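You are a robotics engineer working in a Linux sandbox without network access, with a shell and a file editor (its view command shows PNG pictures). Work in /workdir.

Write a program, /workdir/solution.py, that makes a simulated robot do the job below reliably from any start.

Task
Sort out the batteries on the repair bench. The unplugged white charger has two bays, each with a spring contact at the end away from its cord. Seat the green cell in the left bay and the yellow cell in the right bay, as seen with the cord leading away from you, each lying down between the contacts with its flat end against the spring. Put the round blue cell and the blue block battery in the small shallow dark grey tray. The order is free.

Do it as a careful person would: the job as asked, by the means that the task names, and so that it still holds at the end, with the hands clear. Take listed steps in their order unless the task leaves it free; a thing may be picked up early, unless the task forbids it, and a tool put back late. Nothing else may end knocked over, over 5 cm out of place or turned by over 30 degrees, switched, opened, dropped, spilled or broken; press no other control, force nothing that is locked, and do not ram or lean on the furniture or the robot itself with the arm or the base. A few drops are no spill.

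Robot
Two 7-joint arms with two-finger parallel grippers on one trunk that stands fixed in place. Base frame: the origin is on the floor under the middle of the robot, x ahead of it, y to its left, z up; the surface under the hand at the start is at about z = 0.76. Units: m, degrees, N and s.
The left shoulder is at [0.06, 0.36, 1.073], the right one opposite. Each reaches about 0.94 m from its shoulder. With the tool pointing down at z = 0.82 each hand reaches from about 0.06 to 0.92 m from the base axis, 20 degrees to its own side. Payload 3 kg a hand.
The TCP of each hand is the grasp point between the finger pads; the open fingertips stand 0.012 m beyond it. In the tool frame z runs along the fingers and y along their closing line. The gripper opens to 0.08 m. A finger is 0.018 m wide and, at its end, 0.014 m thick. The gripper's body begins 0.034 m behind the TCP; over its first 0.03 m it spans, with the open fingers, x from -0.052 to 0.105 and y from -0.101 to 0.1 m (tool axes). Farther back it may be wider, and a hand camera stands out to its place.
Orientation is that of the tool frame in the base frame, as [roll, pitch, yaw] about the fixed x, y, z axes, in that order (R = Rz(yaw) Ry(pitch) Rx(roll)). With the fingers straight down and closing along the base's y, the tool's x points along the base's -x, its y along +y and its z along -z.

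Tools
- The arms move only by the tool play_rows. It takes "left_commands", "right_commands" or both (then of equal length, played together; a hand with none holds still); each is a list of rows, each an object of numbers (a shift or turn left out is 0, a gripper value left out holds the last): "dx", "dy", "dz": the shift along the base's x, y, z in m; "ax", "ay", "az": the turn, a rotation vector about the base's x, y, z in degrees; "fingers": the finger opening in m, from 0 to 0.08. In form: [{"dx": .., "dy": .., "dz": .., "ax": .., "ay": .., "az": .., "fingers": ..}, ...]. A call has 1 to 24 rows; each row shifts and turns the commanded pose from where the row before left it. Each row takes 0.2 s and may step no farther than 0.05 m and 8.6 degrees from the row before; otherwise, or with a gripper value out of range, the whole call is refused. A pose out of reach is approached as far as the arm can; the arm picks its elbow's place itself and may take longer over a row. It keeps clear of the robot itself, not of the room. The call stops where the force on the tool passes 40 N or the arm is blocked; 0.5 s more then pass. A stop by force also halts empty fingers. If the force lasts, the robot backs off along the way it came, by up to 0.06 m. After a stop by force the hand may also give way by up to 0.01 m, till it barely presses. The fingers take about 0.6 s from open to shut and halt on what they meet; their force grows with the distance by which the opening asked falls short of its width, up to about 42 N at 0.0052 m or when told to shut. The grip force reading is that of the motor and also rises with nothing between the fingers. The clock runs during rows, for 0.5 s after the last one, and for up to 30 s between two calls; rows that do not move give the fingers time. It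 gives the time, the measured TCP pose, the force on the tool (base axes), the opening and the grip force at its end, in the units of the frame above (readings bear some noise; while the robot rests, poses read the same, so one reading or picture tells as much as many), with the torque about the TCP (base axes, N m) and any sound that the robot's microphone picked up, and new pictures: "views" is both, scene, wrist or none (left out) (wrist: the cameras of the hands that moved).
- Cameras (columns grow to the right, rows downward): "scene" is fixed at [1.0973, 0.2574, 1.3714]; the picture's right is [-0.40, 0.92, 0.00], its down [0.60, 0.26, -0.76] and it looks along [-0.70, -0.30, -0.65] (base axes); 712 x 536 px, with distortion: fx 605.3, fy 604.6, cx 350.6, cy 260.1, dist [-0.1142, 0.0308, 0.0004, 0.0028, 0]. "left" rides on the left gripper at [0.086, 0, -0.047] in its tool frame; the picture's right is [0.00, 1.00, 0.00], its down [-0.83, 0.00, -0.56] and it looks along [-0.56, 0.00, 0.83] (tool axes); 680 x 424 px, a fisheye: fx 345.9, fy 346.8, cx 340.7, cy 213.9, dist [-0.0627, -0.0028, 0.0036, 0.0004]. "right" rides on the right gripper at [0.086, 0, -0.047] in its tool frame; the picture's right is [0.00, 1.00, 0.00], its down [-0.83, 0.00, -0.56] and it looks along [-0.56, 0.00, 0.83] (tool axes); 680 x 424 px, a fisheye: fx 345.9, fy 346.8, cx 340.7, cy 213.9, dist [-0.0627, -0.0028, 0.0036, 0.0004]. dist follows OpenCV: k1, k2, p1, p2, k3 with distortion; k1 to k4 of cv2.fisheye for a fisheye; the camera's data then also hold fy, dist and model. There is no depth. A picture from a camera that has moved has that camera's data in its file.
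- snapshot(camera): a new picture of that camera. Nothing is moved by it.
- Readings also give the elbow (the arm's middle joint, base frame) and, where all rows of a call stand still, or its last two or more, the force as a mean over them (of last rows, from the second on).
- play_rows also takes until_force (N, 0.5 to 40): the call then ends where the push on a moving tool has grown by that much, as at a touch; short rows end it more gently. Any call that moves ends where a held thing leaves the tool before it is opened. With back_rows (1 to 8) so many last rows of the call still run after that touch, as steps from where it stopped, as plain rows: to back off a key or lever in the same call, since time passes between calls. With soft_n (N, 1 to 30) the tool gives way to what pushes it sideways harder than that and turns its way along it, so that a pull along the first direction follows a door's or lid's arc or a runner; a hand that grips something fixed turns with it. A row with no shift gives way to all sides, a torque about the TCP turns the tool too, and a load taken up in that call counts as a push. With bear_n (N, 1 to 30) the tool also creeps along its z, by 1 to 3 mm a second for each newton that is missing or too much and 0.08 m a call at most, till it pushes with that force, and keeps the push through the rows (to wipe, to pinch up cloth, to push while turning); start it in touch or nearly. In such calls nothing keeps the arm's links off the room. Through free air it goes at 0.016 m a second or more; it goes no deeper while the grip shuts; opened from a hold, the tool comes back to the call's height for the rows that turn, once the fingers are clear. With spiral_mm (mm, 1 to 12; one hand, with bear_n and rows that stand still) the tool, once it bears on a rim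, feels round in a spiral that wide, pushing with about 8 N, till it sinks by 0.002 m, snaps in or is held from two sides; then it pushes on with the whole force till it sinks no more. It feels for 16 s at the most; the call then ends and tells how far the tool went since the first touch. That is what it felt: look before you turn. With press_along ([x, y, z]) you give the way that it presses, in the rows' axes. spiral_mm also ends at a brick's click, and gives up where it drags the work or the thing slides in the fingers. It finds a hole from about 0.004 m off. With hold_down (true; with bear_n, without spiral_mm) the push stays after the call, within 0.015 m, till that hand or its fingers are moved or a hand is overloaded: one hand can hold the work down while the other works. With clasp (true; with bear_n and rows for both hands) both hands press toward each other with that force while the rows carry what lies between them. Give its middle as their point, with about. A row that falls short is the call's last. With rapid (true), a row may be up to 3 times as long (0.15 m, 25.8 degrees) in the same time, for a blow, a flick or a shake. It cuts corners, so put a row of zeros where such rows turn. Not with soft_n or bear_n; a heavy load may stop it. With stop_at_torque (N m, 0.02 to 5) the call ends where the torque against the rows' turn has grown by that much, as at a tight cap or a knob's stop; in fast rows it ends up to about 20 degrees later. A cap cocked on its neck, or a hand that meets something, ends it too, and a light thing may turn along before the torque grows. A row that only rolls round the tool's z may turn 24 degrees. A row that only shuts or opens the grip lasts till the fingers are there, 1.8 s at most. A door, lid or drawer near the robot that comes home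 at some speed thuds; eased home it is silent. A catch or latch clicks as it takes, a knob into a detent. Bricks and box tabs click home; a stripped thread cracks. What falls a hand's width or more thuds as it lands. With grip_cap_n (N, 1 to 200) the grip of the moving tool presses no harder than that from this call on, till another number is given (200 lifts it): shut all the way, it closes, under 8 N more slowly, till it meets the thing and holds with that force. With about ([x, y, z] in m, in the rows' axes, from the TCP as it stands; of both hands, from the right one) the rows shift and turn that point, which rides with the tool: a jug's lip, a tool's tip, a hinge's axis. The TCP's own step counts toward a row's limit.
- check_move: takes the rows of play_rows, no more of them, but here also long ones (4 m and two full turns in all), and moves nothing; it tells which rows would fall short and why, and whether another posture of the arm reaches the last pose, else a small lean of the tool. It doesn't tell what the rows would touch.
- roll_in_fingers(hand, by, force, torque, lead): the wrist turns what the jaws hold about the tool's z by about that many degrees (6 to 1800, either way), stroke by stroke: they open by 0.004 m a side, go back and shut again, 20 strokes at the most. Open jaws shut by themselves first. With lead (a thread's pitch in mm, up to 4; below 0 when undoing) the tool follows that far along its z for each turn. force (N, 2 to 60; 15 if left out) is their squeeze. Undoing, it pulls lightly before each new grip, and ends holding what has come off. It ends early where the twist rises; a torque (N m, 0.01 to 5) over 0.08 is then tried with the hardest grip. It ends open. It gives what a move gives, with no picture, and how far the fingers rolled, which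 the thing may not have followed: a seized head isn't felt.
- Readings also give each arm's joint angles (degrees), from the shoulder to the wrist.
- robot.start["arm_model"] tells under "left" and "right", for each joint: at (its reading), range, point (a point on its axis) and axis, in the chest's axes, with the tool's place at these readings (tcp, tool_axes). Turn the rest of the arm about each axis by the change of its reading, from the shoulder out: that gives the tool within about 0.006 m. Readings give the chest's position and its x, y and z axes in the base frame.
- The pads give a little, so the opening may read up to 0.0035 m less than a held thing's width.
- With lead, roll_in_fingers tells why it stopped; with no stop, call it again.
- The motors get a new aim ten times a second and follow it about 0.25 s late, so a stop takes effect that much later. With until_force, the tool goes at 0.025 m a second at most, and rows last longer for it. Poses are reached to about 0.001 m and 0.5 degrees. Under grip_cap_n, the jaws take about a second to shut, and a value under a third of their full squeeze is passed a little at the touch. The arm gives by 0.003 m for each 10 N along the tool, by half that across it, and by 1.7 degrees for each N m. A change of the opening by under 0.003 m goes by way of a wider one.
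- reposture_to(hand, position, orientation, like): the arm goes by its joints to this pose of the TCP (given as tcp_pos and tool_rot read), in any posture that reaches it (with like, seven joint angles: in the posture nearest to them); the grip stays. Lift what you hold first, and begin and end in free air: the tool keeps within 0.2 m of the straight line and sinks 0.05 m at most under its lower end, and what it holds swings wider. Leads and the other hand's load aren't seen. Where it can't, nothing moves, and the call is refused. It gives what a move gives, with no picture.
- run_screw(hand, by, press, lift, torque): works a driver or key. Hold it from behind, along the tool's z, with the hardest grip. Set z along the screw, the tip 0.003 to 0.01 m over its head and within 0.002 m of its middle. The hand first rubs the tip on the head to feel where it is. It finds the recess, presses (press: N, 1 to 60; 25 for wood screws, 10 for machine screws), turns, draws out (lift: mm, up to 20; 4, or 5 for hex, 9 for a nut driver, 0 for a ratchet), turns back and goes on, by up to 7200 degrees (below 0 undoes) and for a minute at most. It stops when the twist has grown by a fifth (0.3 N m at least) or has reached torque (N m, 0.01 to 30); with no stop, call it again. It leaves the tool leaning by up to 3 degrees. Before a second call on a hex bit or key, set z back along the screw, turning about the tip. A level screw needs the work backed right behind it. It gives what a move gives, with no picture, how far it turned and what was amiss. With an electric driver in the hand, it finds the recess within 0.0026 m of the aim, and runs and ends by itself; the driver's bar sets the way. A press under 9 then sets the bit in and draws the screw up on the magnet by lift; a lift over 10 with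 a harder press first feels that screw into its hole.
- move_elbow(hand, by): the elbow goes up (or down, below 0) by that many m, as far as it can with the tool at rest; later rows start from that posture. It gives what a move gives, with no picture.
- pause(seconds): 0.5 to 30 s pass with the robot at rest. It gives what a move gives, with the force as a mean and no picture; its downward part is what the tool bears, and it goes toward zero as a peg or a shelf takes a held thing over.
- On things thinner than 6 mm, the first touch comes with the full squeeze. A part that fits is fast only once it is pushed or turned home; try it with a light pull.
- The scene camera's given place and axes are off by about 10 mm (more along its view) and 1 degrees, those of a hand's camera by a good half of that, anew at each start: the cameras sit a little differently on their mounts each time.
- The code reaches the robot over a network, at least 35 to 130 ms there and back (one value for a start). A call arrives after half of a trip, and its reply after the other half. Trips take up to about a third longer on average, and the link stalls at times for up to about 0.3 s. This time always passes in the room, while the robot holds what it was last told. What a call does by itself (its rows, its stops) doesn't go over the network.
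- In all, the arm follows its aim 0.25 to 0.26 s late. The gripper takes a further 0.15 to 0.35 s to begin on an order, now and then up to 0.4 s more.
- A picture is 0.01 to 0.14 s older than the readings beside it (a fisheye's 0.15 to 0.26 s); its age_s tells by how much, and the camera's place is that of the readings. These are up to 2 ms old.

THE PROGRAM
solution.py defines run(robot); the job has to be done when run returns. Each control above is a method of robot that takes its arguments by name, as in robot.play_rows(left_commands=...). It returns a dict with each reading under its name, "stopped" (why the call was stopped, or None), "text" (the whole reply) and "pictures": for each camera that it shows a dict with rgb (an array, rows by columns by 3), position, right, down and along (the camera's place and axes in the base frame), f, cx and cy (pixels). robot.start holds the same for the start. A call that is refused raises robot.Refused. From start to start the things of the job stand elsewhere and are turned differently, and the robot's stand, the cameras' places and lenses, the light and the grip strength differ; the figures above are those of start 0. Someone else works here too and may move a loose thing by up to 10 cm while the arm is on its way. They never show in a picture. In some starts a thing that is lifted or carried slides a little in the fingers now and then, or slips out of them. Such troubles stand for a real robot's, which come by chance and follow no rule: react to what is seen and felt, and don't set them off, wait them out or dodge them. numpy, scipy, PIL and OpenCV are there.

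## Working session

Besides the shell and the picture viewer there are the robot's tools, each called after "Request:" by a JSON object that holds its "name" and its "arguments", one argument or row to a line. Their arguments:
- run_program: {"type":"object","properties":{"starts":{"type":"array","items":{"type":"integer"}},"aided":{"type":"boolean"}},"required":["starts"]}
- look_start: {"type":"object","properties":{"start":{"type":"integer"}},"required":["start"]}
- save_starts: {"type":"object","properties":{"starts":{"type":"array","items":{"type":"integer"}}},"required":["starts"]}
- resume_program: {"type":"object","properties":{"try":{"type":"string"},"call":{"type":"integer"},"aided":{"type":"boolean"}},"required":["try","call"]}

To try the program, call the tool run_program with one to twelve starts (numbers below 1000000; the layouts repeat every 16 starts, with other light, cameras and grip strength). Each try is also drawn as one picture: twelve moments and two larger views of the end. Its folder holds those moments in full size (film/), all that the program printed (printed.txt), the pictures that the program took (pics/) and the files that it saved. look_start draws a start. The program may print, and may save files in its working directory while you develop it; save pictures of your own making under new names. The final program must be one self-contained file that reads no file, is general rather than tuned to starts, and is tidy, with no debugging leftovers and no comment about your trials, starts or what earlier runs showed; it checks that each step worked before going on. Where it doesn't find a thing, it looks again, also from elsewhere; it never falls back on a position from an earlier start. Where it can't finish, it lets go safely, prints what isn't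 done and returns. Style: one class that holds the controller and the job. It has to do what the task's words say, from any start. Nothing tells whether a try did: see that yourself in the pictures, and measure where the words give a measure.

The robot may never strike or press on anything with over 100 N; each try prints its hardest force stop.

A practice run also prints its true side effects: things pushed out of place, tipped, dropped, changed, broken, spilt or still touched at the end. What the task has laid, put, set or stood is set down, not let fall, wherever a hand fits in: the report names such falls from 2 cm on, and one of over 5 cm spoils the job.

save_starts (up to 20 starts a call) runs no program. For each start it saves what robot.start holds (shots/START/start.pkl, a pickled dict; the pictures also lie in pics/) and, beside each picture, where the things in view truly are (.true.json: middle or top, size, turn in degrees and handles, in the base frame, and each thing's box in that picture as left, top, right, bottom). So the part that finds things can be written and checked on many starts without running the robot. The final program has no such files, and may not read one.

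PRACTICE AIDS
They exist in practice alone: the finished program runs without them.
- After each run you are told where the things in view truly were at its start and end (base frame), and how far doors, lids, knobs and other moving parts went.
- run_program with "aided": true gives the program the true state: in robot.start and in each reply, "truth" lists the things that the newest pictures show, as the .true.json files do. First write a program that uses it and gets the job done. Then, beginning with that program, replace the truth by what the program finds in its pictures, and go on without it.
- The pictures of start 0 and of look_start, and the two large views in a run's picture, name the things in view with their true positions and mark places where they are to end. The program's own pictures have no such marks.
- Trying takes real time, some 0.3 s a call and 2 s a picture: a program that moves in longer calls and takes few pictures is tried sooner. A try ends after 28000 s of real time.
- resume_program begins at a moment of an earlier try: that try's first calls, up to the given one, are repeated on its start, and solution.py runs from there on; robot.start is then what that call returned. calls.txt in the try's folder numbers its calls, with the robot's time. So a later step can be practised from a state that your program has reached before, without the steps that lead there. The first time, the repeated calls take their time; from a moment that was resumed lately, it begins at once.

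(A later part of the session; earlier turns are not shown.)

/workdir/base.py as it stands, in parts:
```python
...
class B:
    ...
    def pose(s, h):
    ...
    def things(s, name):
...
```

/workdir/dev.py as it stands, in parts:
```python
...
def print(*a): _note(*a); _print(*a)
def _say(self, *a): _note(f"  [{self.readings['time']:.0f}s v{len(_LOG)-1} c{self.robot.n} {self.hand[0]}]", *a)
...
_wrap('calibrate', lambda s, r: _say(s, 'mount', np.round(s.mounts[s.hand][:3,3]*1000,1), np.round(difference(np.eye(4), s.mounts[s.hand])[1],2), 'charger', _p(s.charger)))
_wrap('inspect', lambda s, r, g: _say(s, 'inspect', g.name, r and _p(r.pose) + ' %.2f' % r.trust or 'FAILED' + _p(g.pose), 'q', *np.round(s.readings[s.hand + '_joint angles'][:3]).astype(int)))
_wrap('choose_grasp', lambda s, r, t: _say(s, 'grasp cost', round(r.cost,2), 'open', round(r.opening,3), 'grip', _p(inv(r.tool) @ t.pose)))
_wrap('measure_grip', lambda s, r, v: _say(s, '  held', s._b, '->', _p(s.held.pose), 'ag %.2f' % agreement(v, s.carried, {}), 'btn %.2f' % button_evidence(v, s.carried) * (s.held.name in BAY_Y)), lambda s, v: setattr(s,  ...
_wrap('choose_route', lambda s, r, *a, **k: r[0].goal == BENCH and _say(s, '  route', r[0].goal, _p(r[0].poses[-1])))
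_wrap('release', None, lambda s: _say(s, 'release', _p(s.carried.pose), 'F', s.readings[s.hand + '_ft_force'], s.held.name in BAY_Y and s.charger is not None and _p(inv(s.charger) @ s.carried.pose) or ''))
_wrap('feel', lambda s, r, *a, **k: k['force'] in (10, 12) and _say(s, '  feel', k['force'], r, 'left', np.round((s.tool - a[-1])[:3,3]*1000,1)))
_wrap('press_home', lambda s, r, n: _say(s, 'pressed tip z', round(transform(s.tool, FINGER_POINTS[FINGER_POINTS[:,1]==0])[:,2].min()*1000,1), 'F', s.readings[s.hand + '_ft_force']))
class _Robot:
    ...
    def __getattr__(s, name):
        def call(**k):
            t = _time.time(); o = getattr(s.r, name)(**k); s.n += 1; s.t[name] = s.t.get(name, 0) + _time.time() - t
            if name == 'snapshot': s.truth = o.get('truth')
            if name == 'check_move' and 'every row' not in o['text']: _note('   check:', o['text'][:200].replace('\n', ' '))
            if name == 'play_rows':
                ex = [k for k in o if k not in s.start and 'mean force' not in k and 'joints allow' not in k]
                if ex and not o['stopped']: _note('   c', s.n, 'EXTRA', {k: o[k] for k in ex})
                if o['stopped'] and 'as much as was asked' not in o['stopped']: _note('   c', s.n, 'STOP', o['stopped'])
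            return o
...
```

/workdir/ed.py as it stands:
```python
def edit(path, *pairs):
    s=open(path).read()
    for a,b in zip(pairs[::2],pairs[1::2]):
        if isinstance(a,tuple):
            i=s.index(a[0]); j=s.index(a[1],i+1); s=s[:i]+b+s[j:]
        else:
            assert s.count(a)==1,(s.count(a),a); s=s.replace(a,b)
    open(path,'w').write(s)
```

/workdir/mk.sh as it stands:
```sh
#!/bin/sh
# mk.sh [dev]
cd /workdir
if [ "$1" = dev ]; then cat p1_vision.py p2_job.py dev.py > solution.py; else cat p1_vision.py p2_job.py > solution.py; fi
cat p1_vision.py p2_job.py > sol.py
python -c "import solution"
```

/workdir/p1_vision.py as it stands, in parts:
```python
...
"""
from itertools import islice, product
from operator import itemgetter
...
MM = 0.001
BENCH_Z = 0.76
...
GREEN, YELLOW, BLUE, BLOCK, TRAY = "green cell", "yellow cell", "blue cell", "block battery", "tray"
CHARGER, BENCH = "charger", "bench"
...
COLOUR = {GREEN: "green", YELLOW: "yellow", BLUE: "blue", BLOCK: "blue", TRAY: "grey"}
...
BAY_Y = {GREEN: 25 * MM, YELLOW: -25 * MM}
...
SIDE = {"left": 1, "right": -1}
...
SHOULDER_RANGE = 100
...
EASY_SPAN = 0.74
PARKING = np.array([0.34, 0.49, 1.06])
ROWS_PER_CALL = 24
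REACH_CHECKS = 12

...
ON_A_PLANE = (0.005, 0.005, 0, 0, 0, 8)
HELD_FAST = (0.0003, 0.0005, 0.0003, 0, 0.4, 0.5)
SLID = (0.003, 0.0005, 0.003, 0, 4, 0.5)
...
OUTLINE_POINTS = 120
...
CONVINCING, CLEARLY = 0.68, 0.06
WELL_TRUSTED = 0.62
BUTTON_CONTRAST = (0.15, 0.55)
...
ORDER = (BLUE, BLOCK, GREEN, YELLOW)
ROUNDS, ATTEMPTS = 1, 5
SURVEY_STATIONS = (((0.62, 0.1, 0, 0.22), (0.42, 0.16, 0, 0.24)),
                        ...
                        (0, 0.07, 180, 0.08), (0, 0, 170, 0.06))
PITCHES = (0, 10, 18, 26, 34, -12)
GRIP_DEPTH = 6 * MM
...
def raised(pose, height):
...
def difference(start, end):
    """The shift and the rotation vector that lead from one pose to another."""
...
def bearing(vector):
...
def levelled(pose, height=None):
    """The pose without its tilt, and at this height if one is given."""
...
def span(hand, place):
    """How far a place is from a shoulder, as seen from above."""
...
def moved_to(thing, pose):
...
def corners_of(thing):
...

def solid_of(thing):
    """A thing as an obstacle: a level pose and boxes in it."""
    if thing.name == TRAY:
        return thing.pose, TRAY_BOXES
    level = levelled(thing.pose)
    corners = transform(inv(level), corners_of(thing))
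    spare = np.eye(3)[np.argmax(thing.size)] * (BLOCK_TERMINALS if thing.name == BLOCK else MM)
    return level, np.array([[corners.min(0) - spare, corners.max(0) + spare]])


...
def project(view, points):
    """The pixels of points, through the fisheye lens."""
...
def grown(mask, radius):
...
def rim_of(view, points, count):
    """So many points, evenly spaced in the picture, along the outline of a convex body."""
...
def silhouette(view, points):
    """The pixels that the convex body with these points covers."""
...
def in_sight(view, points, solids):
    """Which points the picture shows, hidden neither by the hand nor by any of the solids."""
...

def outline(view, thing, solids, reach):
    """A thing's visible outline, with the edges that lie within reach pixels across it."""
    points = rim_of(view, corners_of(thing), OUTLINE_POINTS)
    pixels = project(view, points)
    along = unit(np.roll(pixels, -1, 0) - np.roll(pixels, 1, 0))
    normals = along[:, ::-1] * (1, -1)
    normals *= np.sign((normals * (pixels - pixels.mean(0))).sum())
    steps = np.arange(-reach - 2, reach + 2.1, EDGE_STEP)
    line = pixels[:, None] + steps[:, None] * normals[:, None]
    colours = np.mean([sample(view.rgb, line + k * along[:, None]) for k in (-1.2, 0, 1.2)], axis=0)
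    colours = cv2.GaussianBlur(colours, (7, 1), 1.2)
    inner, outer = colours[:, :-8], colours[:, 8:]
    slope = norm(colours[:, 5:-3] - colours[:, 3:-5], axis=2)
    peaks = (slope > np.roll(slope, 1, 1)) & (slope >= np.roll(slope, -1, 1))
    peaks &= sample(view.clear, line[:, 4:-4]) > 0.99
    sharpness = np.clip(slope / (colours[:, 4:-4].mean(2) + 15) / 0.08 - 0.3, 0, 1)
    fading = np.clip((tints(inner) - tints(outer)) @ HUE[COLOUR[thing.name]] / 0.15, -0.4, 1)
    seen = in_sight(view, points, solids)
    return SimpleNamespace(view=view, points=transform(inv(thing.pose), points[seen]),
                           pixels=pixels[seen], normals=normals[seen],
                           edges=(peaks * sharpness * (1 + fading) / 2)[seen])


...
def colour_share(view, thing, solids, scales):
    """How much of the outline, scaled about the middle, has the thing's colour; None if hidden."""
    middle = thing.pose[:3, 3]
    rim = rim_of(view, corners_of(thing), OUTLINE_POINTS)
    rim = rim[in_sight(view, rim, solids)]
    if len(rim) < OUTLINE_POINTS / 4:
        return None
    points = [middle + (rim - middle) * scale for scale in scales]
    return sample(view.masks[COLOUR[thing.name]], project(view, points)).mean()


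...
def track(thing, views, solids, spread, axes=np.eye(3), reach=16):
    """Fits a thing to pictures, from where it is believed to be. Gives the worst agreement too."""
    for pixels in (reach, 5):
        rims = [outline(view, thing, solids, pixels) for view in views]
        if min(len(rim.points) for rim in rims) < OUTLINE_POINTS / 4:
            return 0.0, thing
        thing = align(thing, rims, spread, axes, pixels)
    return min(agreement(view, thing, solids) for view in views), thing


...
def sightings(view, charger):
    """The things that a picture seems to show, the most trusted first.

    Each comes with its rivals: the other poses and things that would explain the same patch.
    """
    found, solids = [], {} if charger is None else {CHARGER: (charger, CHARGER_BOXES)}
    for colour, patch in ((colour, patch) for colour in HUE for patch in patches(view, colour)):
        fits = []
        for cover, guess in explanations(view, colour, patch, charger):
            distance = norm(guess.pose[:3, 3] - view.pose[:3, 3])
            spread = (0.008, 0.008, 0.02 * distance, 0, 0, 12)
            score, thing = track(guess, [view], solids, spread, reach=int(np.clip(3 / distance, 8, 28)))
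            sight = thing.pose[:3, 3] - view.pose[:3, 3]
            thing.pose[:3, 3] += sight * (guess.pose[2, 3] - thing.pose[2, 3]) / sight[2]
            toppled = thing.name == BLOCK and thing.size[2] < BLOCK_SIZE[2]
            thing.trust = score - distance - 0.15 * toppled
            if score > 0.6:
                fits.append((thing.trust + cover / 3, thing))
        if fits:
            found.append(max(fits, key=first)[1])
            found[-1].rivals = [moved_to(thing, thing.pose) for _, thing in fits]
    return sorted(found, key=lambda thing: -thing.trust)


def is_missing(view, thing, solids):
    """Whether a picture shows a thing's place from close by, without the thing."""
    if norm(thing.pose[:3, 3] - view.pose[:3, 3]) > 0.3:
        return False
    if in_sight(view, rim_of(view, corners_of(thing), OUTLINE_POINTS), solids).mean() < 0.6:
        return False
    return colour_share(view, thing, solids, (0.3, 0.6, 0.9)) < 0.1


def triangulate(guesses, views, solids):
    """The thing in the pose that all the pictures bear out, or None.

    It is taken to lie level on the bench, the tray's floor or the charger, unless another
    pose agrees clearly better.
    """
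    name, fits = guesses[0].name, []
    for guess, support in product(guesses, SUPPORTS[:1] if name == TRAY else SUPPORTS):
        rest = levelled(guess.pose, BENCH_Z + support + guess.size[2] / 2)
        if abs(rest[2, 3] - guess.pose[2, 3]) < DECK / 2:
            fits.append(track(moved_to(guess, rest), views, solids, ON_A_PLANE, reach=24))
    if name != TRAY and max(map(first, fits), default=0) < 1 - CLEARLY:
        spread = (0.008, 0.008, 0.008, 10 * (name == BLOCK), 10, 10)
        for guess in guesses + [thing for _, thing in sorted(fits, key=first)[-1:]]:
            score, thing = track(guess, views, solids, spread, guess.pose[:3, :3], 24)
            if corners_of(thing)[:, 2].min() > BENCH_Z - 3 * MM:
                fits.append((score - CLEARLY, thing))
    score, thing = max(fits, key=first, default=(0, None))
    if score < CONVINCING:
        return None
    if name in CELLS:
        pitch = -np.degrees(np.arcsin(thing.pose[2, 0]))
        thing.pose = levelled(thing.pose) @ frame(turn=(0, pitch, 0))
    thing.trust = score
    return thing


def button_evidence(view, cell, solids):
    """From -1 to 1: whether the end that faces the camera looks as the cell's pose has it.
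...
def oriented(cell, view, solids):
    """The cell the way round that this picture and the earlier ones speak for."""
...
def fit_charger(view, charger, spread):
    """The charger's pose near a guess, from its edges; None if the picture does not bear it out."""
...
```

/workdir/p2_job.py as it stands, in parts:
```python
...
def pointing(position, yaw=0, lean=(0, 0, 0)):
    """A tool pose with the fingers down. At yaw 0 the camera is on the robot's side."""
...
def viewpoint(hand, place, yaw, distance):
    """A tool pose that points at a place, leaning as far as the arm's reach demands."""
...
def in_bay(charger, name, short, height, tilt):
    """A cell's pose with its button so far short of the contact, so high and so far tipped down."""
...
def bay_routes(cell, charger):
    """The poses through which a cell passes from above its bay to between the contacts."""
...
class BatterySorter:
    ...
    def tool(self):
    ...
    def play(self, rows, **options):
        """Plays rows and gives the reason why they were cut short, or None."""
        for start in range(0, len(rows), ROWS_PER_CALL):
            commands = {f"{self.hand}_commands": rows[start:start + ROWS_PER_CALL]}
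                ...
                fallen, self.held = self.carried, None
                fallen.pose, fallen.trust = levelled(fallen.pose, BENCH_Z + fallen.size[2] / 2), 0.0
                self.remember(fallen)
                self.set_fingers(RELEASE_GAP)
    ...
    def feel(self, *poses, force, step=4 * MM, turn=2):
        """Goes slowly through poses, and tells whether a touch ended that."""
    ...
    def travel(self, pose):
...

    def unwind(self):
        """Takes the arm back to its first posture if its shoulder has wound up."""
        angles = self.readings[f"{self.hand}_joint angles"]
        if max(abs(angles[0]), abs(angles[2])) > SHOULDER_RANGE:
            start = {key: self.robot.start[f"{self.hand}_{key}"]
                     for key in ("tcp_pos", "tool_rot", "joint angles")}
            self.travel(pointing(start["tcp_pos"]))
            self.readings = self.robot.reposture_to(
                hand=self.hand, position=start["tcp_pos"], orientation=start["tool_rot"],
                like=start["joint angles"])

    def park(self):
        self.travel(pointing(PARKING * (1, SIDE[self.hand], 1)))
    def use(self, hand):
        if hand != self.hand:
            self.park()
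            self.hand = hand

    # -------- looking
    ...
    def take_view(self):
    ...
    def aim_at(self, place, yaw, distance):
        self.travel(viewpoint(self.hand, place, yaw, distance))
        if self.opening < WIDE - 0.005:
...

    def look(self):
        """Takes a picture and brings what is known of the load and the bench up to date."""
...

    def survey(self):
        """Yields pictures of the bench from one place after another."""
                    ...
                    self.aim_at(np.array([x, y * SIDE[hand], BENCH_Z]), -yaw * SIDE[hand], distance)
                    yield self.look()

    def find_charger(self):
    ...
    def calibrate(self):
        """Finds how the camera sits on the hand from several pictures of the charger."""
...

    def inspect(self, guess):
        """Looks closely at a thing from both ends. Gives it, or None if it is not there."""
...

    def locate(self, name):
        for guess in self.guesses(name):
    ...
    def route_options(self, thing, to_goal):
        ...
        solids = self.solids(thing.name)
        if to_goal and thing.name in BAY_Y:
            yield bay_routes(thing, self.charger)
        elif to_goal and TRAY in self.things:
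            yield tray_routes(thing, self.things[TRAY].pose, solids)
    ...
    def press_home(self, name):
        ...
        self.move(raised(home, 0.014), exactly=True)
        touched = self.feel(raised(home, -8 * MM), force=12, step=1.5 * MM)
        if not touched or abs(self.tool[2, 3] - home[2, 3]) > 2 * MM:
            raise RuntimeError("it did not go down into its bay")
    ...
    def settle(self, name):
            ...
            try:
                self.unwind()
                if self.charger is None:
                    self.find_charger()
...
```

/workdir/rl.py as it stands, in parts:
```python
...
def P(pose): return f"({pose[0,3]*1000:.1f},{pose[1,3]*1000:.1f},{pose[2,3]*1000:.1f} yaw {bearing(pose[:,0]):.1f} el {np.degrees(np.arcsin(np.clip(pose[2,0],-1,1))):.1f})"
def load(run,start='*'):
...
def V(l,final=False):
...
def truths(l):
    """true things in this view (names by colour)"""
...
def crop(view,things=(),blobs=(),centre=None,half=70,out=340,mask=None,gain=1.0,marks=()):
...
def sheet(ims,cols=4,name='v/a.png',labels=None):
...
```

View /workdir/v/a.png

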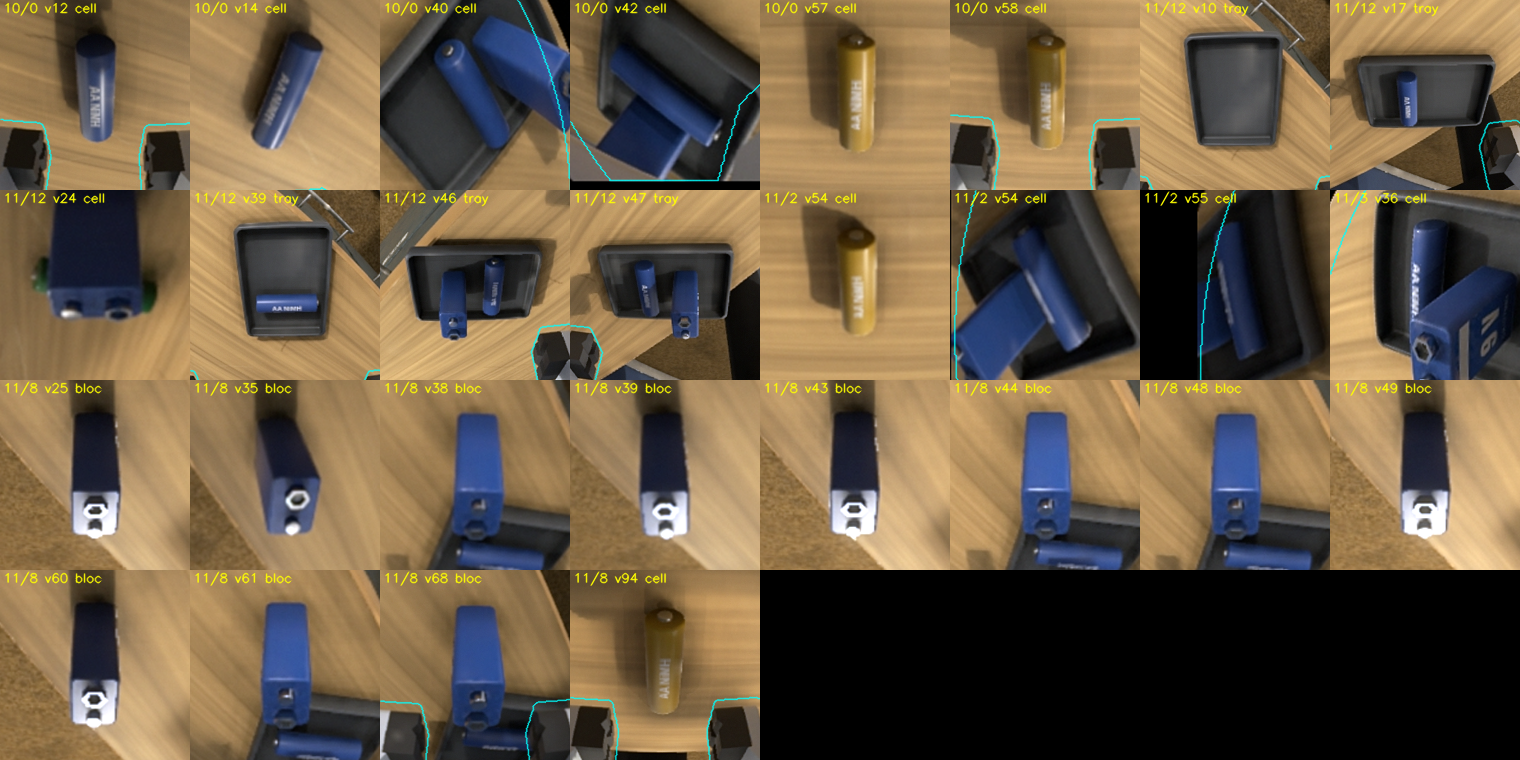

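```bash
cd /workdir && python - <<'E'
from ed import edit
edit('p1_vision.py',
("def is_missing(","def triangulate"),'',
"from itertools import islice, product","from itertools import chain, islice, product",
"WELL_TRUSTED = 0.62","PROMISING, WELL_TRUSTED = 0.45, 0.62",
"PITCHES = (0, 10, 18, 26, 34, -12)","PITCHES = (0, 10, 18, 26, 34, 41, -12)",
"    if len(rim) < OUTLINE_POINTS / 4:","    if len(rim) < OUTLINE_POINTS / 7:",
"for rim in rims) < OUTLINE_POINTS / 4:","for rim in rims) < OUTLINE_POINTS / 7:",
"            if score > 0.6:\n","            if score > 0.6 and share_in_sight(view, thing, solids) > 0.4:\n",
"def outline(view, thing, solids, reach):",'''def share_in_sight(view, thing, solids):
    return in_sight(view, rim_of(view, corners_of(thing), OUTLINE_POINTS), solids).mean()


def outline(view, thing, solids, reach):''',
"def solid_of(thing):",'''def could_be_same(thing, other):
    """Whether two things have the same colour and about the same place."""
    return (COLOUR[thing.name] == COLOUR[other.name]
            and norm(thing.pose[:2, 3] - other.pose[:2, 3]) < 0.014)


def solid_of(thing):''')
edit('p2_job.py',
("    def look(self):","    def survey(self):"),'''    def look(self, margin=0.08):
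        """Takes a picture and brings what is known of the load and the bench up to date."""
        view = self.view = self.take_view()
        view.confirmed = {BENCH}
        if self.held:
            self.measure_grip(view, margin)
            view.clear = view.clear & ~grown(silhouette(view, corners_of(self.carried)), 6)
            view.confirmed.add(self.held.name)
        if self.mounts[self.hand] is not None:
            self.confirm(view)
        view.things = sightings(view, self.charger)
        for seen in view.things:
            rivals = [known for known in self.things.values()
                      if known.name == seen.name or could_be_same(known, seen)]
            if seen.name not in view.confirmed and all(
                    known.name not in view.confirmed and known.trust < seen.trust
                    for known in rivals):
                self.remember(seen)
                view.confirmed.add(seen.name)
        return view

    def confirm(self, view):
        """Checks the known things nearby against a picture, and doubts those that it lacks."""
        eye = view.pose[:3, 3]
        if self.charger is not None and norm(self.charger[:3, 3] - eye) < 0.22:
            charger = fit_charger(view, self.charger, (0.005, 0.005, 0, 0, 0, 3))
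            if charger is not None:
                self.charger = charger
                view.confirmed.add(CHARGER)
        for name, thing in list(self.things.items()):
            if norm(thing.pose[:3, 3] - eye) > 0.3:
                continue
            solids = self.solids(name)
            score, now = track(thing, [view], solids, ON_A_PLANE, reach=8)
            if score > CONVINCING and norm(difference(thing.pose, now.pose)[0]) < 3.5 * MM:
                if thing.trust > WELL_TRUSTED:
                    view.confirmed.add(name)
            elif share_in_sight(view, thing, solids) > 0.6:
                thing.trust = min(thing.trust, PROMISING)
                if colour_share(view, thing, solids, (0.3, 0.6, 0.9)) < 0.1:
                    del self.things[name]

    def remember(self, thing):
        """Notes where a thing is, and forgets any look-alike that was taken to be there."""
        self.things = {name: other for name, other in self.things.items()
                       if not could_be_same(thing, other)}
        self.things[thing.name] = thing

    def measure_grip(self, view, margin):
        """Finds how the held thing lies. It has slid if that agrees better by the margin."""
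        solids = self.solids(self.held.name)
        (fast, kept), (slid, thing) = [
            track(self.carried, [view], solids, spread, self.tool[:3, :3], reach)
            for spread, reach in ((HELD_FAST, 8), (SLID, 40))]
        if max(fast, slid) < 0.55:
            raise RuntimeError("it does not lie squarely in the fingers")
        if fast + margin > slid:
            thing = kept
        if thing.name in BAY_Y:
            thing = oriented(thing, view, solids)
        self.held = moved_to(thing, inv(self.tool) @ thing.pose)

''',
("    def inspect(self, guess):","    def locate("),'''    def choose_hand(self, thing):
        """The hand for which neither a thing nor its goal is far, and the present one if in doubt."""
        goal = self.things.get(TRAY, thing).pose
        if thing.name in BAY_Y:
            goal = in_bay(self.charger, thing.name, 0, 0, 0)

        def strain(hand):
            return max(span(hand, thing.pose[:3, 3]) + 0.03, span(hand, goal[:3, 3]), EASY_SPAN)

        return min(SIDE, key=lambda hand: (strain(hand), hand != self.hand))

    def inspect(self, guess):
        """Looks closely at a thing from both ends. Gives it, or None if it is not there."""
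        name, place = guess.name, guess.pose[:3, 3]
        self.use(self.choose_hand(guess))
        if self.mounts[self.hand] is None:
            self.calibrate()
        views = []
        stand_off, distance = (0, 0.11) if name == TRAY else (0.035, 0.075)
        ends = [end * guess.pose[:3, 0] for end in (1, -1)]
        for direction in sorted(ends, key=lambda end: end @ self.tool[:3, 0]):
            self.aim_at(place - stand_off * direction, bearing(direction), distance)
            views.append(self.look())
        seen = [rival for view in views for thing in view.things for rival in thing.rivals
                if rival.name == name]
        seen.sort(key=lambda thing: -thing.trust)
        solids = self.solids(name)
        thing = triangulate([guess, *seen[:3]], views, solids)
        if thing is None:
            return None
        thing.votes = 0.0
        for view in views if name in BAY_Y else ():
            thing = oriented(thing, view, solids)
        self.remember(thing)
        return thing

    def guesses(self, name):
        """Yields where a thing may be: as last seen, then as a search shows, the doubtful last."""
        doubtful = []
        for _ in chain(range(3), self.survey()):
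            thing = self.things.pop(name, None)
            if thing and thing.trust < PROMISING:
                doubtful.append(thing)
            elif thing:
                yield thing
        yield from sorted(doubtful, key=lambda thing: -thing.trust)[:4]

''',
"fallen.pose, fallen.trust = levelled(fallen.pose, BENCH_Z + fallen.size[2] / 2), 0.0\n","fallen.pose = levelled(fallen.pose, BENCH_Z + fallen.size[2] / 2)\n                fallen.trust = PROMISING\n",
"        if to_goal and thing.name in BAY_Y:\n            yield bay_routes(thing, self.charger)\n        elif to_goal and TRAY in self.things:",
"        if to_goal and thing.name in BAY_Y and thing.votes > 0.5:\n            yield bay_routes(thing, self.charger)\n        if to_goal and thing.name not in BAY_Y and TRAY in self.things:",
"        self.look()\n        if not self.is_between","        self.look(margin=0.2)\n        if not self.is_between",
"""        touched = self.feel(raised(home, -8 * MM), force=12, step=1.5 * MM)
        if not touched or abs(""","""        self.feel(raised(home, -8 * MM), force=12, step=1.5 * MM)
        if abs(""",
"""            self.park()
            self.hand = hand
""","""            self.park()
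            self.hand = hand
""")
edit('dev.py',
"lambda s, r, v: _say(s, '  held'","lambda s, r, v, m: _say(s, '  held'",
"'btn %.2f' % button_evidence(v, s.carried) * (s.held.name in BAY_Y)), lambda s, v:","'votes %.2f' % s.held.votes * (s.held.name in BAY_Y)), lambda s, v, m:",
"' %.2f' % r.trust","' %.2f votes %.1f' % (r.trust, r.votes)",
"np.round((s.tool - a[-1])[:3,3]*1000,1)))","np.round((s.tool - a[-1])[:3,3]*1000,1), s.readings[s.hand + '_ft_force']))")
E
./mk.sh dev; grep -n "q 1[0-9][0-9]\|q -1[0-9][0-9]" runs/011*/printed.txt | cut -c1-140; python - <<'E'
import pickle
s=pickle.load(open('/workdir/shots/0/start.pkl','rb'))
for j in s['arm_model']['right']['joints'] if 'joints' in s['arm_model']['right'] else [s['arm_model']['right']]: print(j)
for k in range(0,16,2):
    s=pickle.load(open(f'/workdir/shots/{k}/start.pkl','rb')); print(s['left_tcp_pos'],s['left_joint angles'],s['right_tcp_pos'],s['right_joint angles'])
E
```

```text
runs/011_start2/printed.txt:31:  [344s v49 c218 r] inspect yellow cell (690.4,-128.3,767.0 yaw 57.9 el 0.0) 0.85 q 156 -70 -113
runs/011_start8/printed.txt:51:  [659s v93 c410 l] inspect yellow cell (539.7,-1.6,767.0 yaw 1.4 el 0.0) 0.80 q -112 -38 144
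{'at': [5.61, 12.23, 5.01, 112.86, -1.29, 54.97, 11.26], 'range': [[-164.0, 164.0], [-99.0, 99.0], [-164.0, 164.0], [6.0, 174.0], [-164.0, 164.0], [-33.0, 179.0], [-209.0, 119.0]], 'point': [[0.06, -0.36, 0.0], [0.06, -0.36, 0.0], [0.1266, -0.3535, 0.3088], [0.2058, -0.3384, 0.2914], [0.561, -0.2697, 0.1385], [0.561, -0.2697, 0.1385], [0.6473, -0.2525, 0.0315]], 'axis': [[0.0, 0.0, 1.0], [-0.0978, 0.9952, 0.0], [0.2108, 0.0207, 0.9773], [-0.1823, 0.9831, 0.0185], [0.8031, 0.1597, -0.5741], [-0.195, 0.9808, 0.0], [-0.0001, 0.0, -1.0]], 'slides': [False, False, False, False, False, False, False], 'tcp': [0.6473, -0.2525, -0.0685], 'tool_axes': [[-1.0, 0.0002, 0.0001], [0.0002, 1.0, 0.0], [-0.0001, 0.0, -1.0]]}
[0.5047, 0.2828, 1.0081] [5.2, -11.8, 4.6, 141.9, 1.2, 49.9, 8.9] [0.6473, -0.2527, 1.0045] [5.6, 12.2, 5.0, 112.9, -1.3, 55.0, 11.3]
[0.4468, 0.2665, 1.0419] [5.8, -24.5, 7.5, 148.2, 3.7, 56.1, 10.6] [0.6174, -0.1526, 1.0359] [16.4, 9.8, 4.3, 111.3, -0.8, 59.0, 21.0]
[0.5103, 0.186, 1.0155] [16.0, -7.1, 5.0, 135.5, 0.8, 51.6, 20.4] [0.5415, -0.2861, 1.0207] [4.2, -6.8, 4.5, 134.4, 0.7, 52.4, 8.2]
[0.6065, 0.26, 1.0558] [6.9, 2.2, 3.4, 118.2, -0.2, 59.6, 10.5] [0.6399, -0.2798, 0.9892] [5.9, 11.4, 2.0, 116.4, -0.5, 52.2, 8.3]
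[0.5412, 0.291, 1.0562] [4.4, -9.5, 3.6, 131.7, 0.7, 57.8, 7.6] [0.6347, -0.2822, 0.9857] [5.8, 10.9, 2.0, 117.8, -0.5, 51.4, 8.1]
[0.6259, 0.2625, 1.0221] [5.1, 7.3, 4.8, 116.8, -0.7, 55.9, 10.2] [0.5396, -0.2225, 1.0857] [10.8, -8.9, 5.0, 126.6, 0.9, 62.3, 15.3]
[0.6267, 0.1467, 1.0808] [17.4, 9.5, 3.5, 104.9, -0.6, 65.7, 21.0] [0.4553, -0.2889, 1.0616] [5.5, -25.0, 4.5, 145.7, 2.2, 59.2, 8.4]
[0.5695, 0.3326, 1.0242] [1.8, -3.3, 1.2, 129.8, 0.1, 53.5, 3.0] [0.5514, -0.1226, 1.0587] [21.8, 0.4, 4.0, 119.9, 0.0, 59.7, 25.8]
```

```bash
cd /workdir && python - <<'E'
from ed import edit
edit('p1_vision.py',"PARKING = np.array([0.34, 0.49, 1.06])\n","PARKING = np.array([0.34, 0.49, 1.06])\nREADY, READY_JOINTS = np.array([0.65, 0.25, 1.0]), [5, 12, 5, 113, 0, 55, 10]\n")
edit('p2_job.py',
("    def unwind(self):","    def park("),'''    def unwind(self):
        """Takes the arm back to an easy posture if its shoulder has wound up."""
        angles = self.readings[f"{self.hand}_joint angles"]
        if max(abs(angles[0]), abs(angles[2])) > SHOULDER_RANGE:
            place = READY * (1, SIDE[self.hand], 1)
            self.travel(pointing(place))
            self.readings = self.robot.reposture_to(hand=self.hand, position=place.tolist(),
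                                                    orientation=[180, 0, 180], like=READY_JOINTS)

''',
"                self.unwind()\n","",
"        self.travel(viewpoint(self.hand, place, yaw, distance))","        self.unwind()\n        self.travel(viewpoint(self.hand, place, yaw, distance))")
edit('p1_vision.py',"ROUNDS, ATTEMPTS = 1, 5","ROUNDS, ATTEMPTS = 2, 5")
E
./mk.sh dev
```

```text
(no output)
```

Request:
{"name": "run_program", "arguments": {
  "starts": [24,10,14,4],
  "aided": true
}}

```text
start 24: the program ran to its end; ended at 520 s after 333 calls; force stops 0; side effects: none; picture: runs/012_start24/film.png
truly, at the start (base frame, m): rechargeable cell middle [0.777, 0.216, 0.767], turned 95.0 degrees; left charger bay top [0.808, 0.025, 0.786], turned -90.0 degrees; rechargeable cell middle [0.764, -0.148, 0.767], turned -99.0 degrees; right charger bay top [0.808, -0.025, 0.786], turned -90.0 degrees; rechargeable cell middle [0.66, -0.13, 0.767], turned -90.0 degrees; cell tray top [0.522, 0.178, 0.764], turned -133.0 degrees; block battery middle [0.488, 0.089, 0.784], turned 60.0 degrees; cell tray middle [0.522, 0.178, 0.766], turned -133.0 degrees; right spring contact middle [0.783, -0.025, 0.793], slid to -0.0 (shut 0.0, open 0.005); left spring contact middle [0.783, 0.025, 0.793], slid to -0.0 (shut 0.0, open 0.005); battery charger middle [0.83, 0.0, 0.779], turned -90.0 degrees; tool drawer middle [0.63, 0.335, 0.623], slid to 0.0 (shut 0.0, open 0.32); lead drawer middle [0.63, -0.335, 0.623], slid to 0.0 (shut 0.0, open 0.32)
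truly, at the end (base frame, m): rechargeable cell middle [0.808, 0.024, 0.793], turned -90.0 degrees; left charger bay top [0.807, 0.025, 0.786], turned -90.0 degrees; rechargeable cell middle [0.808, -0.024, 0.793], turned -89.0 degrees; right charger bay top [0.808, -0.025, 0.786], turned -90.0 degrees; rechargeable cell middle [0.514, 0.166, 0.771], turned -133.0 degrees; cell tray top [0.522, 0.178, 0.764], turned -133.0 degrees; block battery middle [0.531, 0.189, 0.788], turned 136.0 degrees
truly, parts that move: right spring contact slides from 0 (shut) to 5 (open) mm: -0 at the start, -0 to 2.3 on the way, 2 at the end; left spring contact slides from 0 (shut) to 5 (open) mm: -0 at the start, -0 to 2 on the way, 1.9 at the end; tool drawer slides from 0 (shut) to 320 (open) mm: 0 at the start, 0 to 0 on the way, 0 at the end; lead drawer slides from 0 (shut) to 320 (open) mm: 0 at the start, 0 to 0 on the way, 0 at the end; cleaning cupboard door turns from 0 (shut) to 100 (open) degrees: 0 at the start, 0 to 0 on the way, 0 at the end; heat knob turns from 0 (shut) to 270 (open) degrees: 0 at the start, 0 to 0 on the way, 0 at the end; soldering station switch turns from -12 (shut) to 12 (open) degrees: -12 at the start, -12 to -12 on the way, -12 at the end; disc player play key slides from 0 (shut) to 2 (open) mm: -0 at the start, -0 to -0 on the way, -0 at the end
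The green cell: it is no longer where it was.
The green cell: it slipped out of the fingers.
All four batteries are in place.
views 67 calls 333 real 528 {'play_rows': 407, 'snapshot': 77, 'check_move': 11}

start 10: the program ran to its end; ended at 515 s after 338 calls; force stops 0; side effects: none; picture: runs/012_start10/film.png
truly, at the start (base frame, m): rechargeable cell middle [0.767, 0.17, 0.767], turned 116.0 degrees; left charger bay top [0.808, 0.025, 0.786], turned -90.0 degrees; rechargeable cell middle [0.785, -0.104, 0.767], turned 156.0 degrees; right charger bay top [0.808, -0.025, 0.786], turned -90.0 degrees; rechargeable cell middle [0.689, -0.124, 0.767], turned 38.0 degrees; cell tray top [0.509, -0.021, 0.764], turned -151.0 degrees; block battery middle [0.748, 0.283, 0.784], turned 65.0 degrees; left spring contact middle [0.783, 0.025, 0.793], slid to -0.0 (shut 0.0, open 0.005); cell tray middle [0.509, -0.021, 0.766], turned -151.0 degrees; right spring contact middle [0.783, -0.025, 0.793], slid to -0.0 (shut 0.0, open 0.005); tool drawer middle [0.63, 0.335, 0.623], slid to 0.0 (shut 0.0, open 0.32); battery charger middle [0.83, 0.0, 0.779], turned -90.0 degrees; open pedal shell middle [0.94, 0.395, 0.778], turned -114.0 degrees; pedal circuit board middle [0.965, 0.25, 0.77], turned -86.0 degrees; pliers middle [0.824, 0.575, 0.768], turned -62.0 degrees
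truly, at the end (base frame, m): rechargeable cell middle [0.807, 0.025, 0.793], turned -90.0 degrees; left charger bay top [0.807, 0.025, 0.786], turned -90.0 degrees; rechargeable cell middle [0.807, -0.024, 0.793], turned -90.0 degrees; right charger bay top [0.807, -0.025, 0.786], turned -90.0 degrees; rechargeable cell middle [0.521, -0.012, 0.771], turned 29.0 degrees; cell tray top [0.509, -0.021, 0.764], turned -151.0 degrees; block battery middle [0.495, -0.026, 0.788], turned -61.0 degrees
truly, parts that move: left spring contact slides from 0 (shut) to 5 (open) mm: -0 at the start, -0 to 2 on the way, 1.9 at the end; right spring contact slides from 0 (shut) to 5 (open) mm: -0 at the start, -0 to 2 on the way, 2 at the end; tool drawer slides from 0 (shut) to 320 (open) mm: 0 at the start, 0 to 0 on the way, 0 at the end; lead drawer slides from 0 (shut) to 320 (open) mm: 0 at the start, 0 to 0 on the way, 0 at the end; heat knob turns from 0 (shut) to 270 (open) degrees: 0 at the start, 0 to 0 on the way, 0 at the end; soldering station switch turns from -12 (shut) to 12 (open) degrees: -12 at the start, -12 to -12 on the way, -12 at the end; disc player play key slides from 0 (shut) to 2 (open) mm: -0 at the start, -0 to -0 on the way, -0 at the end
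The yellow cell: it is no longer where it was.
All four batteries are in place.
views 68 calls 338 real 526 {'play_rows': 403, 'snapshot': 77, 'check_move': 11}

start 14: the program ran to its end; ended at 528 s after 351 calls; force stops 1, the hardest at 40 N; side effects: none; picture: runs/012_start14/film.png
truly, at the start (base frame, m): rechargeable cell middle [0.74, 0.151, 0.767], turned 158.0 degrees; left charger bay top [0.808, 0.075, 0.786], turned -90.0 degrees; rechargeable cell middle [0.746, -0.07, 0.767], turned -122.0 degrees; right charger bay top [0.808, 0.025, 0.786], turned -90.0 degrees; rechargeable cell middle [0.683, -0.068, 0.767], turned -91.0 degrees; cell tray top [0.511, 0.034, 0.764], turned 1.0 degrees; block battery middle [0.609, 0.424, 0.784], turned 161.0 degrees; cell tray middle [0.511, 0.034, 0.766], turned 1.0 degrees; right spring contact middle [0.783, 0.025, 0.793], slid to -0.0 (shut 0.0, open 0.005); left spring contact middle [0.783, 0.075, 0.793], slid to -0.0 (shut 0.0, open 0.005); tool drawer middle [0.63, 0.385, 0.623], slid to 0.0 (shut 0.0, open 0.32); battery charger middle [0.83, 0.05, 0.779], turned -90.0 degrees
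truly, at the end (base frame, m): rechargeable cell middle [0.809, 0.074, 0.793], turned -89.0 degrees; left charger bay top [0.809, 0.074, 0.786], turned -89.0 degrees; rechargeable cell middle [0.81, 0.025, 0.793], turned 139.0 degrees; right charger bay top [0.81, 0.024, 0.786], turned -89.0 degrees; rechargeable cell middle [0.526, 0.035, 0.771], turned 2.0 degrees; cell tray top [0.509, 0.033, 0.764], turned 2.0 degrees; block battery middle [0.496, 0.032, 0.788], turned 91.0 degrees
truly, parts that move: right spring contact slides from 0 (shut) to 5 (open) mm: -0 at the start, -0 to 2.1 on the way, 1.9 at the end; left spring contact slides from 0 (shut) to 5 (open) mm: -0 at the start, -0 to 2.3 on the way, 1.9 at the end; tool drawer slides from 0 (shut) to 320 (open) mm: 0 at the start, 0 to 0 on the way, 0 at the end; lead drawer slides from 0 (shut) to 320 (open) mm: 0 at the start, 0 to 0 on the way, 0 at the end; soldering station switch turns from -12 (shut) to 12 (open) degrees: -12 at the start, -12 to -12 on the way, -12 at the end; disc player lid turns from 0 (shut) to 95 (open) degrees: -0 at the start, -0 to -0 on the way, -0 at the end
The blue cell: it does not lie squarely in the fingers.
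The blue cell: it slipped out of the fingers.
The yellow cell: it slipped out of the fingers.
All four batteries are in place.
views 70 calls 351 real 529 {'play_rows': 404, 'snapshot': 81, 'check_move': 9, 'reposture_to': 4}

start 4: the program ran to its end; ended at 366 s after 246 calls; force stops 0; side effects: none; picture: runs/012_start4/film.png
truly, at the start (base frame, m): rechargeable cell middle [0.644, 0.196, 0.767], turned 17.0 degrees; left charger bay top [0.708, -0.025, 0.786], turned -90.0 degrees; rechargeable cell middle [0.66, -0.18, 0.767], turned -90.0 degrees; right charger bay top [0.708, -0.075, 0.786], turned -90.0 degrees; rechargeable cell middle [0.594, -0.162, 0.767], turned 94.0 degrees; cell tray top [0.419, -0.01, 0.764], turned 85.0 degrees; block battery middle [0.675, 0.284, 0.784], turned -173.0 degrees; cell tray middle [0.419, -0.01, 0.766], turned 85.0 degrees; right spring contact middle [0.683, -0.075, 0.793], slid to -0.0 (shut 0.0, open 0.005); left spring contact middle [0.683, -0.025, 0.793], slid to -0.0 (shut 0.0, open 0.005); battery charger middle [0.73, -0.05, 0.779], turned -90.0 degrees; tool drawer middle [0.53, 0.285, 0.623], slid to 0.0 (shut 0.0, open 0.32); lead drawer middle [0.53, -0.385, 0.623], slid to 0.0 (shut 0.0, open 0.32); lesson disc middle [0.845, -0.395, 0.761], turned -50.0 degrees; pedal circuit board middle [0.865, 0.2, 0.77], turned -86.0 degrees; open pedal shell middle [0.84, 0.345, 0.778], turned -114.0 degrees
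truly, at the end (base frame, m): rechargeable cell middle [0.708, -0.026, 0.793], turned -90.0 degrees; left charger bay top [0.707, -0.025, 0.786], turned -90.0 degrees; rechargeable cell middle [0.708, -0.075, 0.793], turned -90.0 degrees; right charger bay top [0.708, -0.075, 0.786], turned -90.0 degrees; rechargeable cell middle [0.418, -0.024, 0.771], turned 85.0 degrees; cell tray top [0.419, -0.01, 0.764], turned 85.0 degrees; block battery middle [0.42, 0.005, 0.788], turned 176.0 degrees
truly, parts that move: right spring contact slides from 0 (shut) to 5 (open) mm: -0 at the start, -0 to 2 on the way, 2 at the end; left spring contact slides from 0 (shut) to 5 (open) mm: -0 at the start, -0 to 2 on the way, 1.9 at the end; tool drawer slides from 0 (shut) to 320 (open) mm: 0 at the start, 0 to 0 on the way, 0 at the end; lead drawer slides from 0 (shut) to 320 (open) mm: 0 at the start, 0 to 0 on the way, 0 at the end; soldering station switch turns from -12 (shut) to 12 (open) degrees: -12 at the start, -12 to -12 on the way, -12 at the end; heat knob turns from 0 (shut) to 270 (open) degrees: 0 at the start, 0 to 0 on the way, 0 at the end; disc player play key slides from 0 (shut) to 2 (open) mm: -0 at the start, -0 to -0 on the way, -0 at the end
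All four batteries are in place.
views 53 calls 246 real 389 {'play_rows': 297, 'snapshot': 58, 'check_move': 6}
```

```bash
cd /workdir && cut -c1-165 runs/012_start14/log.txt | sed -n '3,22p;42,80p'
```

```text
  [55s v11 c39 r] inspect blue cell (681.8,-68.5,767.0 yaw -1.5 el 0.0) 0.98 votes 0.0 q -3 52 35
  [55s v11 c40 r] grasp cost 0.31 open 0.034 grip (0.0,0.0,6.1 yaw -0.0 el 0.0)
   c 50 STOP stopped in row 1 (right hand): the force on the tool passed its limit at 40 N (the readings are from after the stop); the commanded pose is now the meas
   c 51 EXTRA {'stops so far': '1, the hardest at 40 N'}
   c 52 EXTRA {'stops so far': '1, the hardest at 40 N'}
The blue cell: it does not lie squarely in the fingers.
   c 54 EXTRA {'stops so far': '1, the hardest at 40 N'}
  [72s v13 c55 r]   route bench (660.0,0.0,767.0 yaw 0.1 el 0.0)
   c 56 EXTRA {'stops so far': '1, the hardest at 40 N'}
   c 57 EXTRA {'stops so far': '1, the hardest at 40 N'}
  [82s v13 c58 r] release (659.0,1.5,767.2 yaw 0.3 el -0.1) F [0.0, 0.7, 0.1] 
   c 59 EXTRA {'stops so far': '1, the hardest at 40 N'}
   c 60 EXTRA {'stops so far': '1, the hardest at 40 N'}
   c 61 EXTRA {'stops so far': '1, the hardest at 40 N'}
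   c 62 EXTRA {'stops so far': '1, the hardest at 40 N'}
   c 63 EXTRA {'stops so far': '1, the hardest at 40 N'}
   c 64 EXTRA {'stops so far': '1, the hardest at 40 N'}
   c 66 EXTRA {'stops so far': '1, the hardest at 40 N'}
   c 67 EXTRA {'stops so far': '1, the hardest at 40 N'}
   c 68 EXTRA {'stops so far': '1, the hardest at 40 N'}
   c 89 EXTRA {'stops so far': '1, the hardest at 40 N'}
   c 90 EXTRA {'stops so far': '1, the hardest at 40 N'}
   c 92 EXTRA {'stops so far': '1, the hardest at 40 N'}
   c 93 EXTRA {'stops so far': '1, the hardest at 40 N'}
   c 94 EXTRA {'stops so far': '1, the hardest at 40 N'}
  [132s v19 c95 r] inspect tray (510.6,33.0,766.0 yaw 1.7 el 0.0) 0.86 votes 0.0 q 4 30 38
   c 96 EXTRA {'stops so far': '1, the hardest at 40 N'}
   c 97 EXTRA {'stops so far': '1, the hardest at 40 N'}
   c 99 EXTRA {'stops so far': '1, the hardest at 40 N'}
   c 100 EXTRA {'stops so far': '1, the hardest at 40 N'}
   c 101 EXTRA {'stops so far': '1, the hardest at 40 N'}
  [143s v21 c102 r] inspect blue cell (629.7,-30.9,767.0 yaw 28.7 el 0.0) 0.99 votes 0.0 q 25 31 6
  [143s v21 c103 r] grasp cost 0.31 open 0.034 grip (-0.0,-0.0,6.1 yaw 180.0 el 0.0)
   c 104 EXTRA {'stops so far': '1, the hardest at 40 N'}
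   c 105 EXTRA {'stops so far': '1, the hardest at 40 N'}
   c 106 EXTRA {'stops so far': '1, the hardest at 40 N'}
   c 107 EXTRA {'stops so far': '1, the hardest at 40 N'}
   c 109 EXTRA {'stops so far': '1, the hardest at 40 N'}
   c 110 EXTRA {'stops so far': '1, the hardest at 40 N'}
   c 111 EXTRA {'stops so far': '1, the hardest at 40 N'}
   c 112 EXTRA {'stops so far': '1, the hardest at 40 N'}
   c 113 EXTRA {'stops so far': '1, the hardest at 40 N'}
   c 114 EXTRA {'stops so far': '1, the hardest at 40 N'}
   c 115 EXTRA {'stops so far': '1, the hardest at 40 N'}
  [159s v23 c116 r]   held (-0.3,0.0,6.0 yaw 180.0 el -0.1) -> (0.3,-0.8,5.9 yaw -179.2 el -0.6) ag 1.00 
   c 118 EXTRA {'stops so far': '1, the hardest at 40 N'}
   c 119 EXTRA {'stops so far': '1, the hardest at 40 N'}
  [164s v24 c120 r]   held (0.3,-0.8,5.9 yaw -179.2 el -0.6) -> (0.1,0.6,5.4 yaw -180.0 el -0.5) ag 1.00 
   c 122 EXTRA {'stops so far': '1, the hardest at 40 N'}
  [170s v24 c123 r] release (525.1,33.6,770.9 yaw 91.8 el 0.3) F [-0.2, -0.6, 0.0] 
   c 124 EXTRA {'stops so far': '1, the hardest at 40 N'}
   c 125 EXTRA {'stops so far': '1, the hardest at 40 N'}
   c 126 EXTRA {'stops so far': '1, the hardest at 40 N'}
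   c 127 EXTRA {'stops so far': '1, the hardest at 40 N'}
   c 128 EXTRA {'stops so far': '1, the hardest at 40 N'}
   c 130 EXTRA {'stops so far': '1, the hardest at 40 N'}
   c 131 EXTRA {'stops so far': '1, the hardest at 40 N'}
  [183s v26 c132 r] inspect blue cell (525.1,33.4,771.0 yaw 91.9 el 0.0) 0.96 votes 0.0 q 49 32 -7
   c 133 EXTRA {'stops so far': '1, the hardest at 40 N'}
```

```bash
cd /workdir && sed -i "s/and 'joints allow' not in k/and 'joints allow' not in k and 'so far' not in k/" dev.py; grep -v EXTRA runs/012_start14/log.txt | awk '/inspect yellow/{f=1} f' | cut -c1-165; sed -n 44,53p runs/012_start14/calls.txt | tr '\n' ';'; cat > q1.py <<'E'
from bm import *
L=load(12,14)
ims=[];lab=[]
for i in eval(sys.argv[1]):
    l=L[i]; v=V(l)
    print(i,l['call'],l['where'][-2],P(l['tool']),round(l['opening'],4),[(t['centre'],t['yaw']) for k,_,t in truths(l) if k=='cell'])
    ims.append(crop(v,[],centre=project(v,l['tool'][:3,3])-(0,50),half=130,gain=1.5)); lab.append(f'v{i}')
sheet(ims,4,labels=lab)
E
echo; python q1.py "11,12,13,14,57,58,59,60"
```

```text
  [362s v51 c253 l] inspect yellow cell (745.2,-70.4,767.0 yaw -31.3 el 0.0) 0.91 votes 2.0 q 8 70 44
  [362s v51 c254 l] grasp cost 2.43 open 0.034 grip (-0.2,-0.0,12.1 yaw -0.0 el 41.0)
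  [376s v53 c265 l]   held (-0.1,0.0,12.4 yaw 0.0 el 41.3) -> (-0.7,0.3,13.3 yaw -0.9 el 41.3) ag 0.99 votes 2.00
   c 267 STOP stopped in row 10 (left hand): the held thing left the tool; the commanded pose is now the measured one
The yellow cell: it slipped out of the fingers.
  [401s v55 c278 r] inspect yellow cell (759.4,-47.2,767.0 yaw -26.4 el 0.0) 0.96 votes 2.0 q 11 62 22
  [401s v55 c279 r] grasp cost 4.55 open 0.025 grip (4.9,0.0,16.5 yaw -0.0 el 41.0)
  [416s v57 c291 r]   held (5.2,0.0,15.8 yaw 0.0 el 41.1) -> (4.9,0.3,16.0 yaw 0.3 el 39.8) ag 1.00 votes 2.00
  [420s v58 c295 r]   held (4.9,0.3,16.0 yaw 0.3 el 39.8) -> (4.7,0.6,16.6 yaw 0.3 el 40.0) ag 0.98 votes 2.00
  [430s v58 c301 r]   feel 10 False left [ 2.  -0.1  0.4] [-0.1, 0.0, 0.9]
  [431s v59 c303 r]   held (4.7,0.6,16.6 yaw 0.3 el 40.0) -> (4.4,0.4,16.4 yaw -0.2 el 39.2) ag 1.00 votes 2.00
  [431s v59 c303 r] release (808.7,24.5,797.3 yaw 0.7 el 1.1) F [0.0, -0.3, -0.1] (-0.4,-24.4,11.3 yaw -0.8 el 1.1)
  [443s v59 c311 r]   feel 12 False left [ 0.7 -0.2  7.9] [-1.9, -1.7, 10.8]
  [443s v59 c311 r] pressed tip z 799.8 F [-1.9, -1.7, 10.8]
  [472s v61 c323 l] inspect yellow cell (809.3,24.3,793.0 yaw 1.7 el 0.0) 0.92 votes 0.0 q 7 65 29
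  [488s v63 c330 l] inspect blue cell (525.4,33.5,771.0 yaw 91.4 el 0.0) 0.95 votes 0.0 q 16 22 16
  [498s v65 c336 l] inspect block battery (495.4,32.0,786.5 yaw 89.6 el 0.0) 0.96 votes 0.0 q 47 22 -7
  [510s v67 c343 l] inspect green cell (808.1,73.8,793.0 yaw 1.0 el 0.0) 0.97 votes 0.0 q 3 62 29
  [521s v69 c350 l] inspect yellow cell (809.1,24.3,793.0 yaw 1.6 el 0.0) 0.99 votes 0.0 q 25 57 0
All four batteries are in place.
44 62.9 s play_rows;45 63.0 s snapshot;46 64.0 s play_rows;47 64.8 s play_rows;48 65.6 s play_rows;49 67.8 s play_rows;50 68.9 s play_rows;51 69.9 s play_rows;52 70.8 s play_rows;53 70.9 s snapshot;
11 39 inspect (715.4,-68.4,844.5 yaw -1.8 el -0.2) 0.08 [([0.74, 0.151, 0.767], 158.0), ([0.746, -0.07, 0.767], -122.0), ([0.683, -0.068, 0.767], -91.0)]
12 45 pick_up (683.7,-69.6,802.4 yaw -1.4 el 0.2) 0.0342 [([0.74, 0.151, 0.767], 158.0), ([0.746, -0.07, 0.767], -122.0), ([0.683, -0.068, 0.767], -91.0)]
13 53 pick_up (684.1,-67.1,808.4 yaw -1.4 el 0.0) 0.017 [([0.74, 0.151, 0.767], 158.0), ([0.746, -0.07, 0.767], -122.0), ([0.684, -0.067, 0.767], -92.0)]
14 65 inspect (695.9,3.0,841.9 yaw 0.3 el -0.1) 0.0791 [([0.74, 0.151, 0.767], 158.0), ([0.746, -0.07, 0.767], -122.0), ([0.684, -0.067, 0.767], -92.0)]
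57 291 pick_up (746.3,-43.4,810.6 yaw -25.2 el 41.1) 0.0127 [([0.807, 0.074, 0.793], -90.0), ([0.76, -0.05, 0.802], -116.0), ([0.526, 0.035, 0.771], 2.0)]
58 295 deliver (792.6,25.4,851.2 yaw 0.4 el 23.0) 0.0127 [([0.807, 0.074, 0.793], -90.0), ([0.805, 0.025, 0.838], -20.0), ([0.526, 0.035, 0.771], 2.0)]
59 303 insert (794.7,24.8,806.9 yaw 0.6 el 40.3) 0.0127 [([0.809, 0.074, 0.793], -89.0), ([0.81, 0.025, 0.798], -81.0), ([0.526, 0.035, 0.771], 2.0)]
60 317 inspect (770.3,28.4,870.8 yaw -179.2 el -2.8) 0.08 [([0.809, 0.074, 0.793], -89.0), ([0.81, 0.025, 0.793], 139.0), ([0.526, 0.035, 0.771], 2.0)]
```

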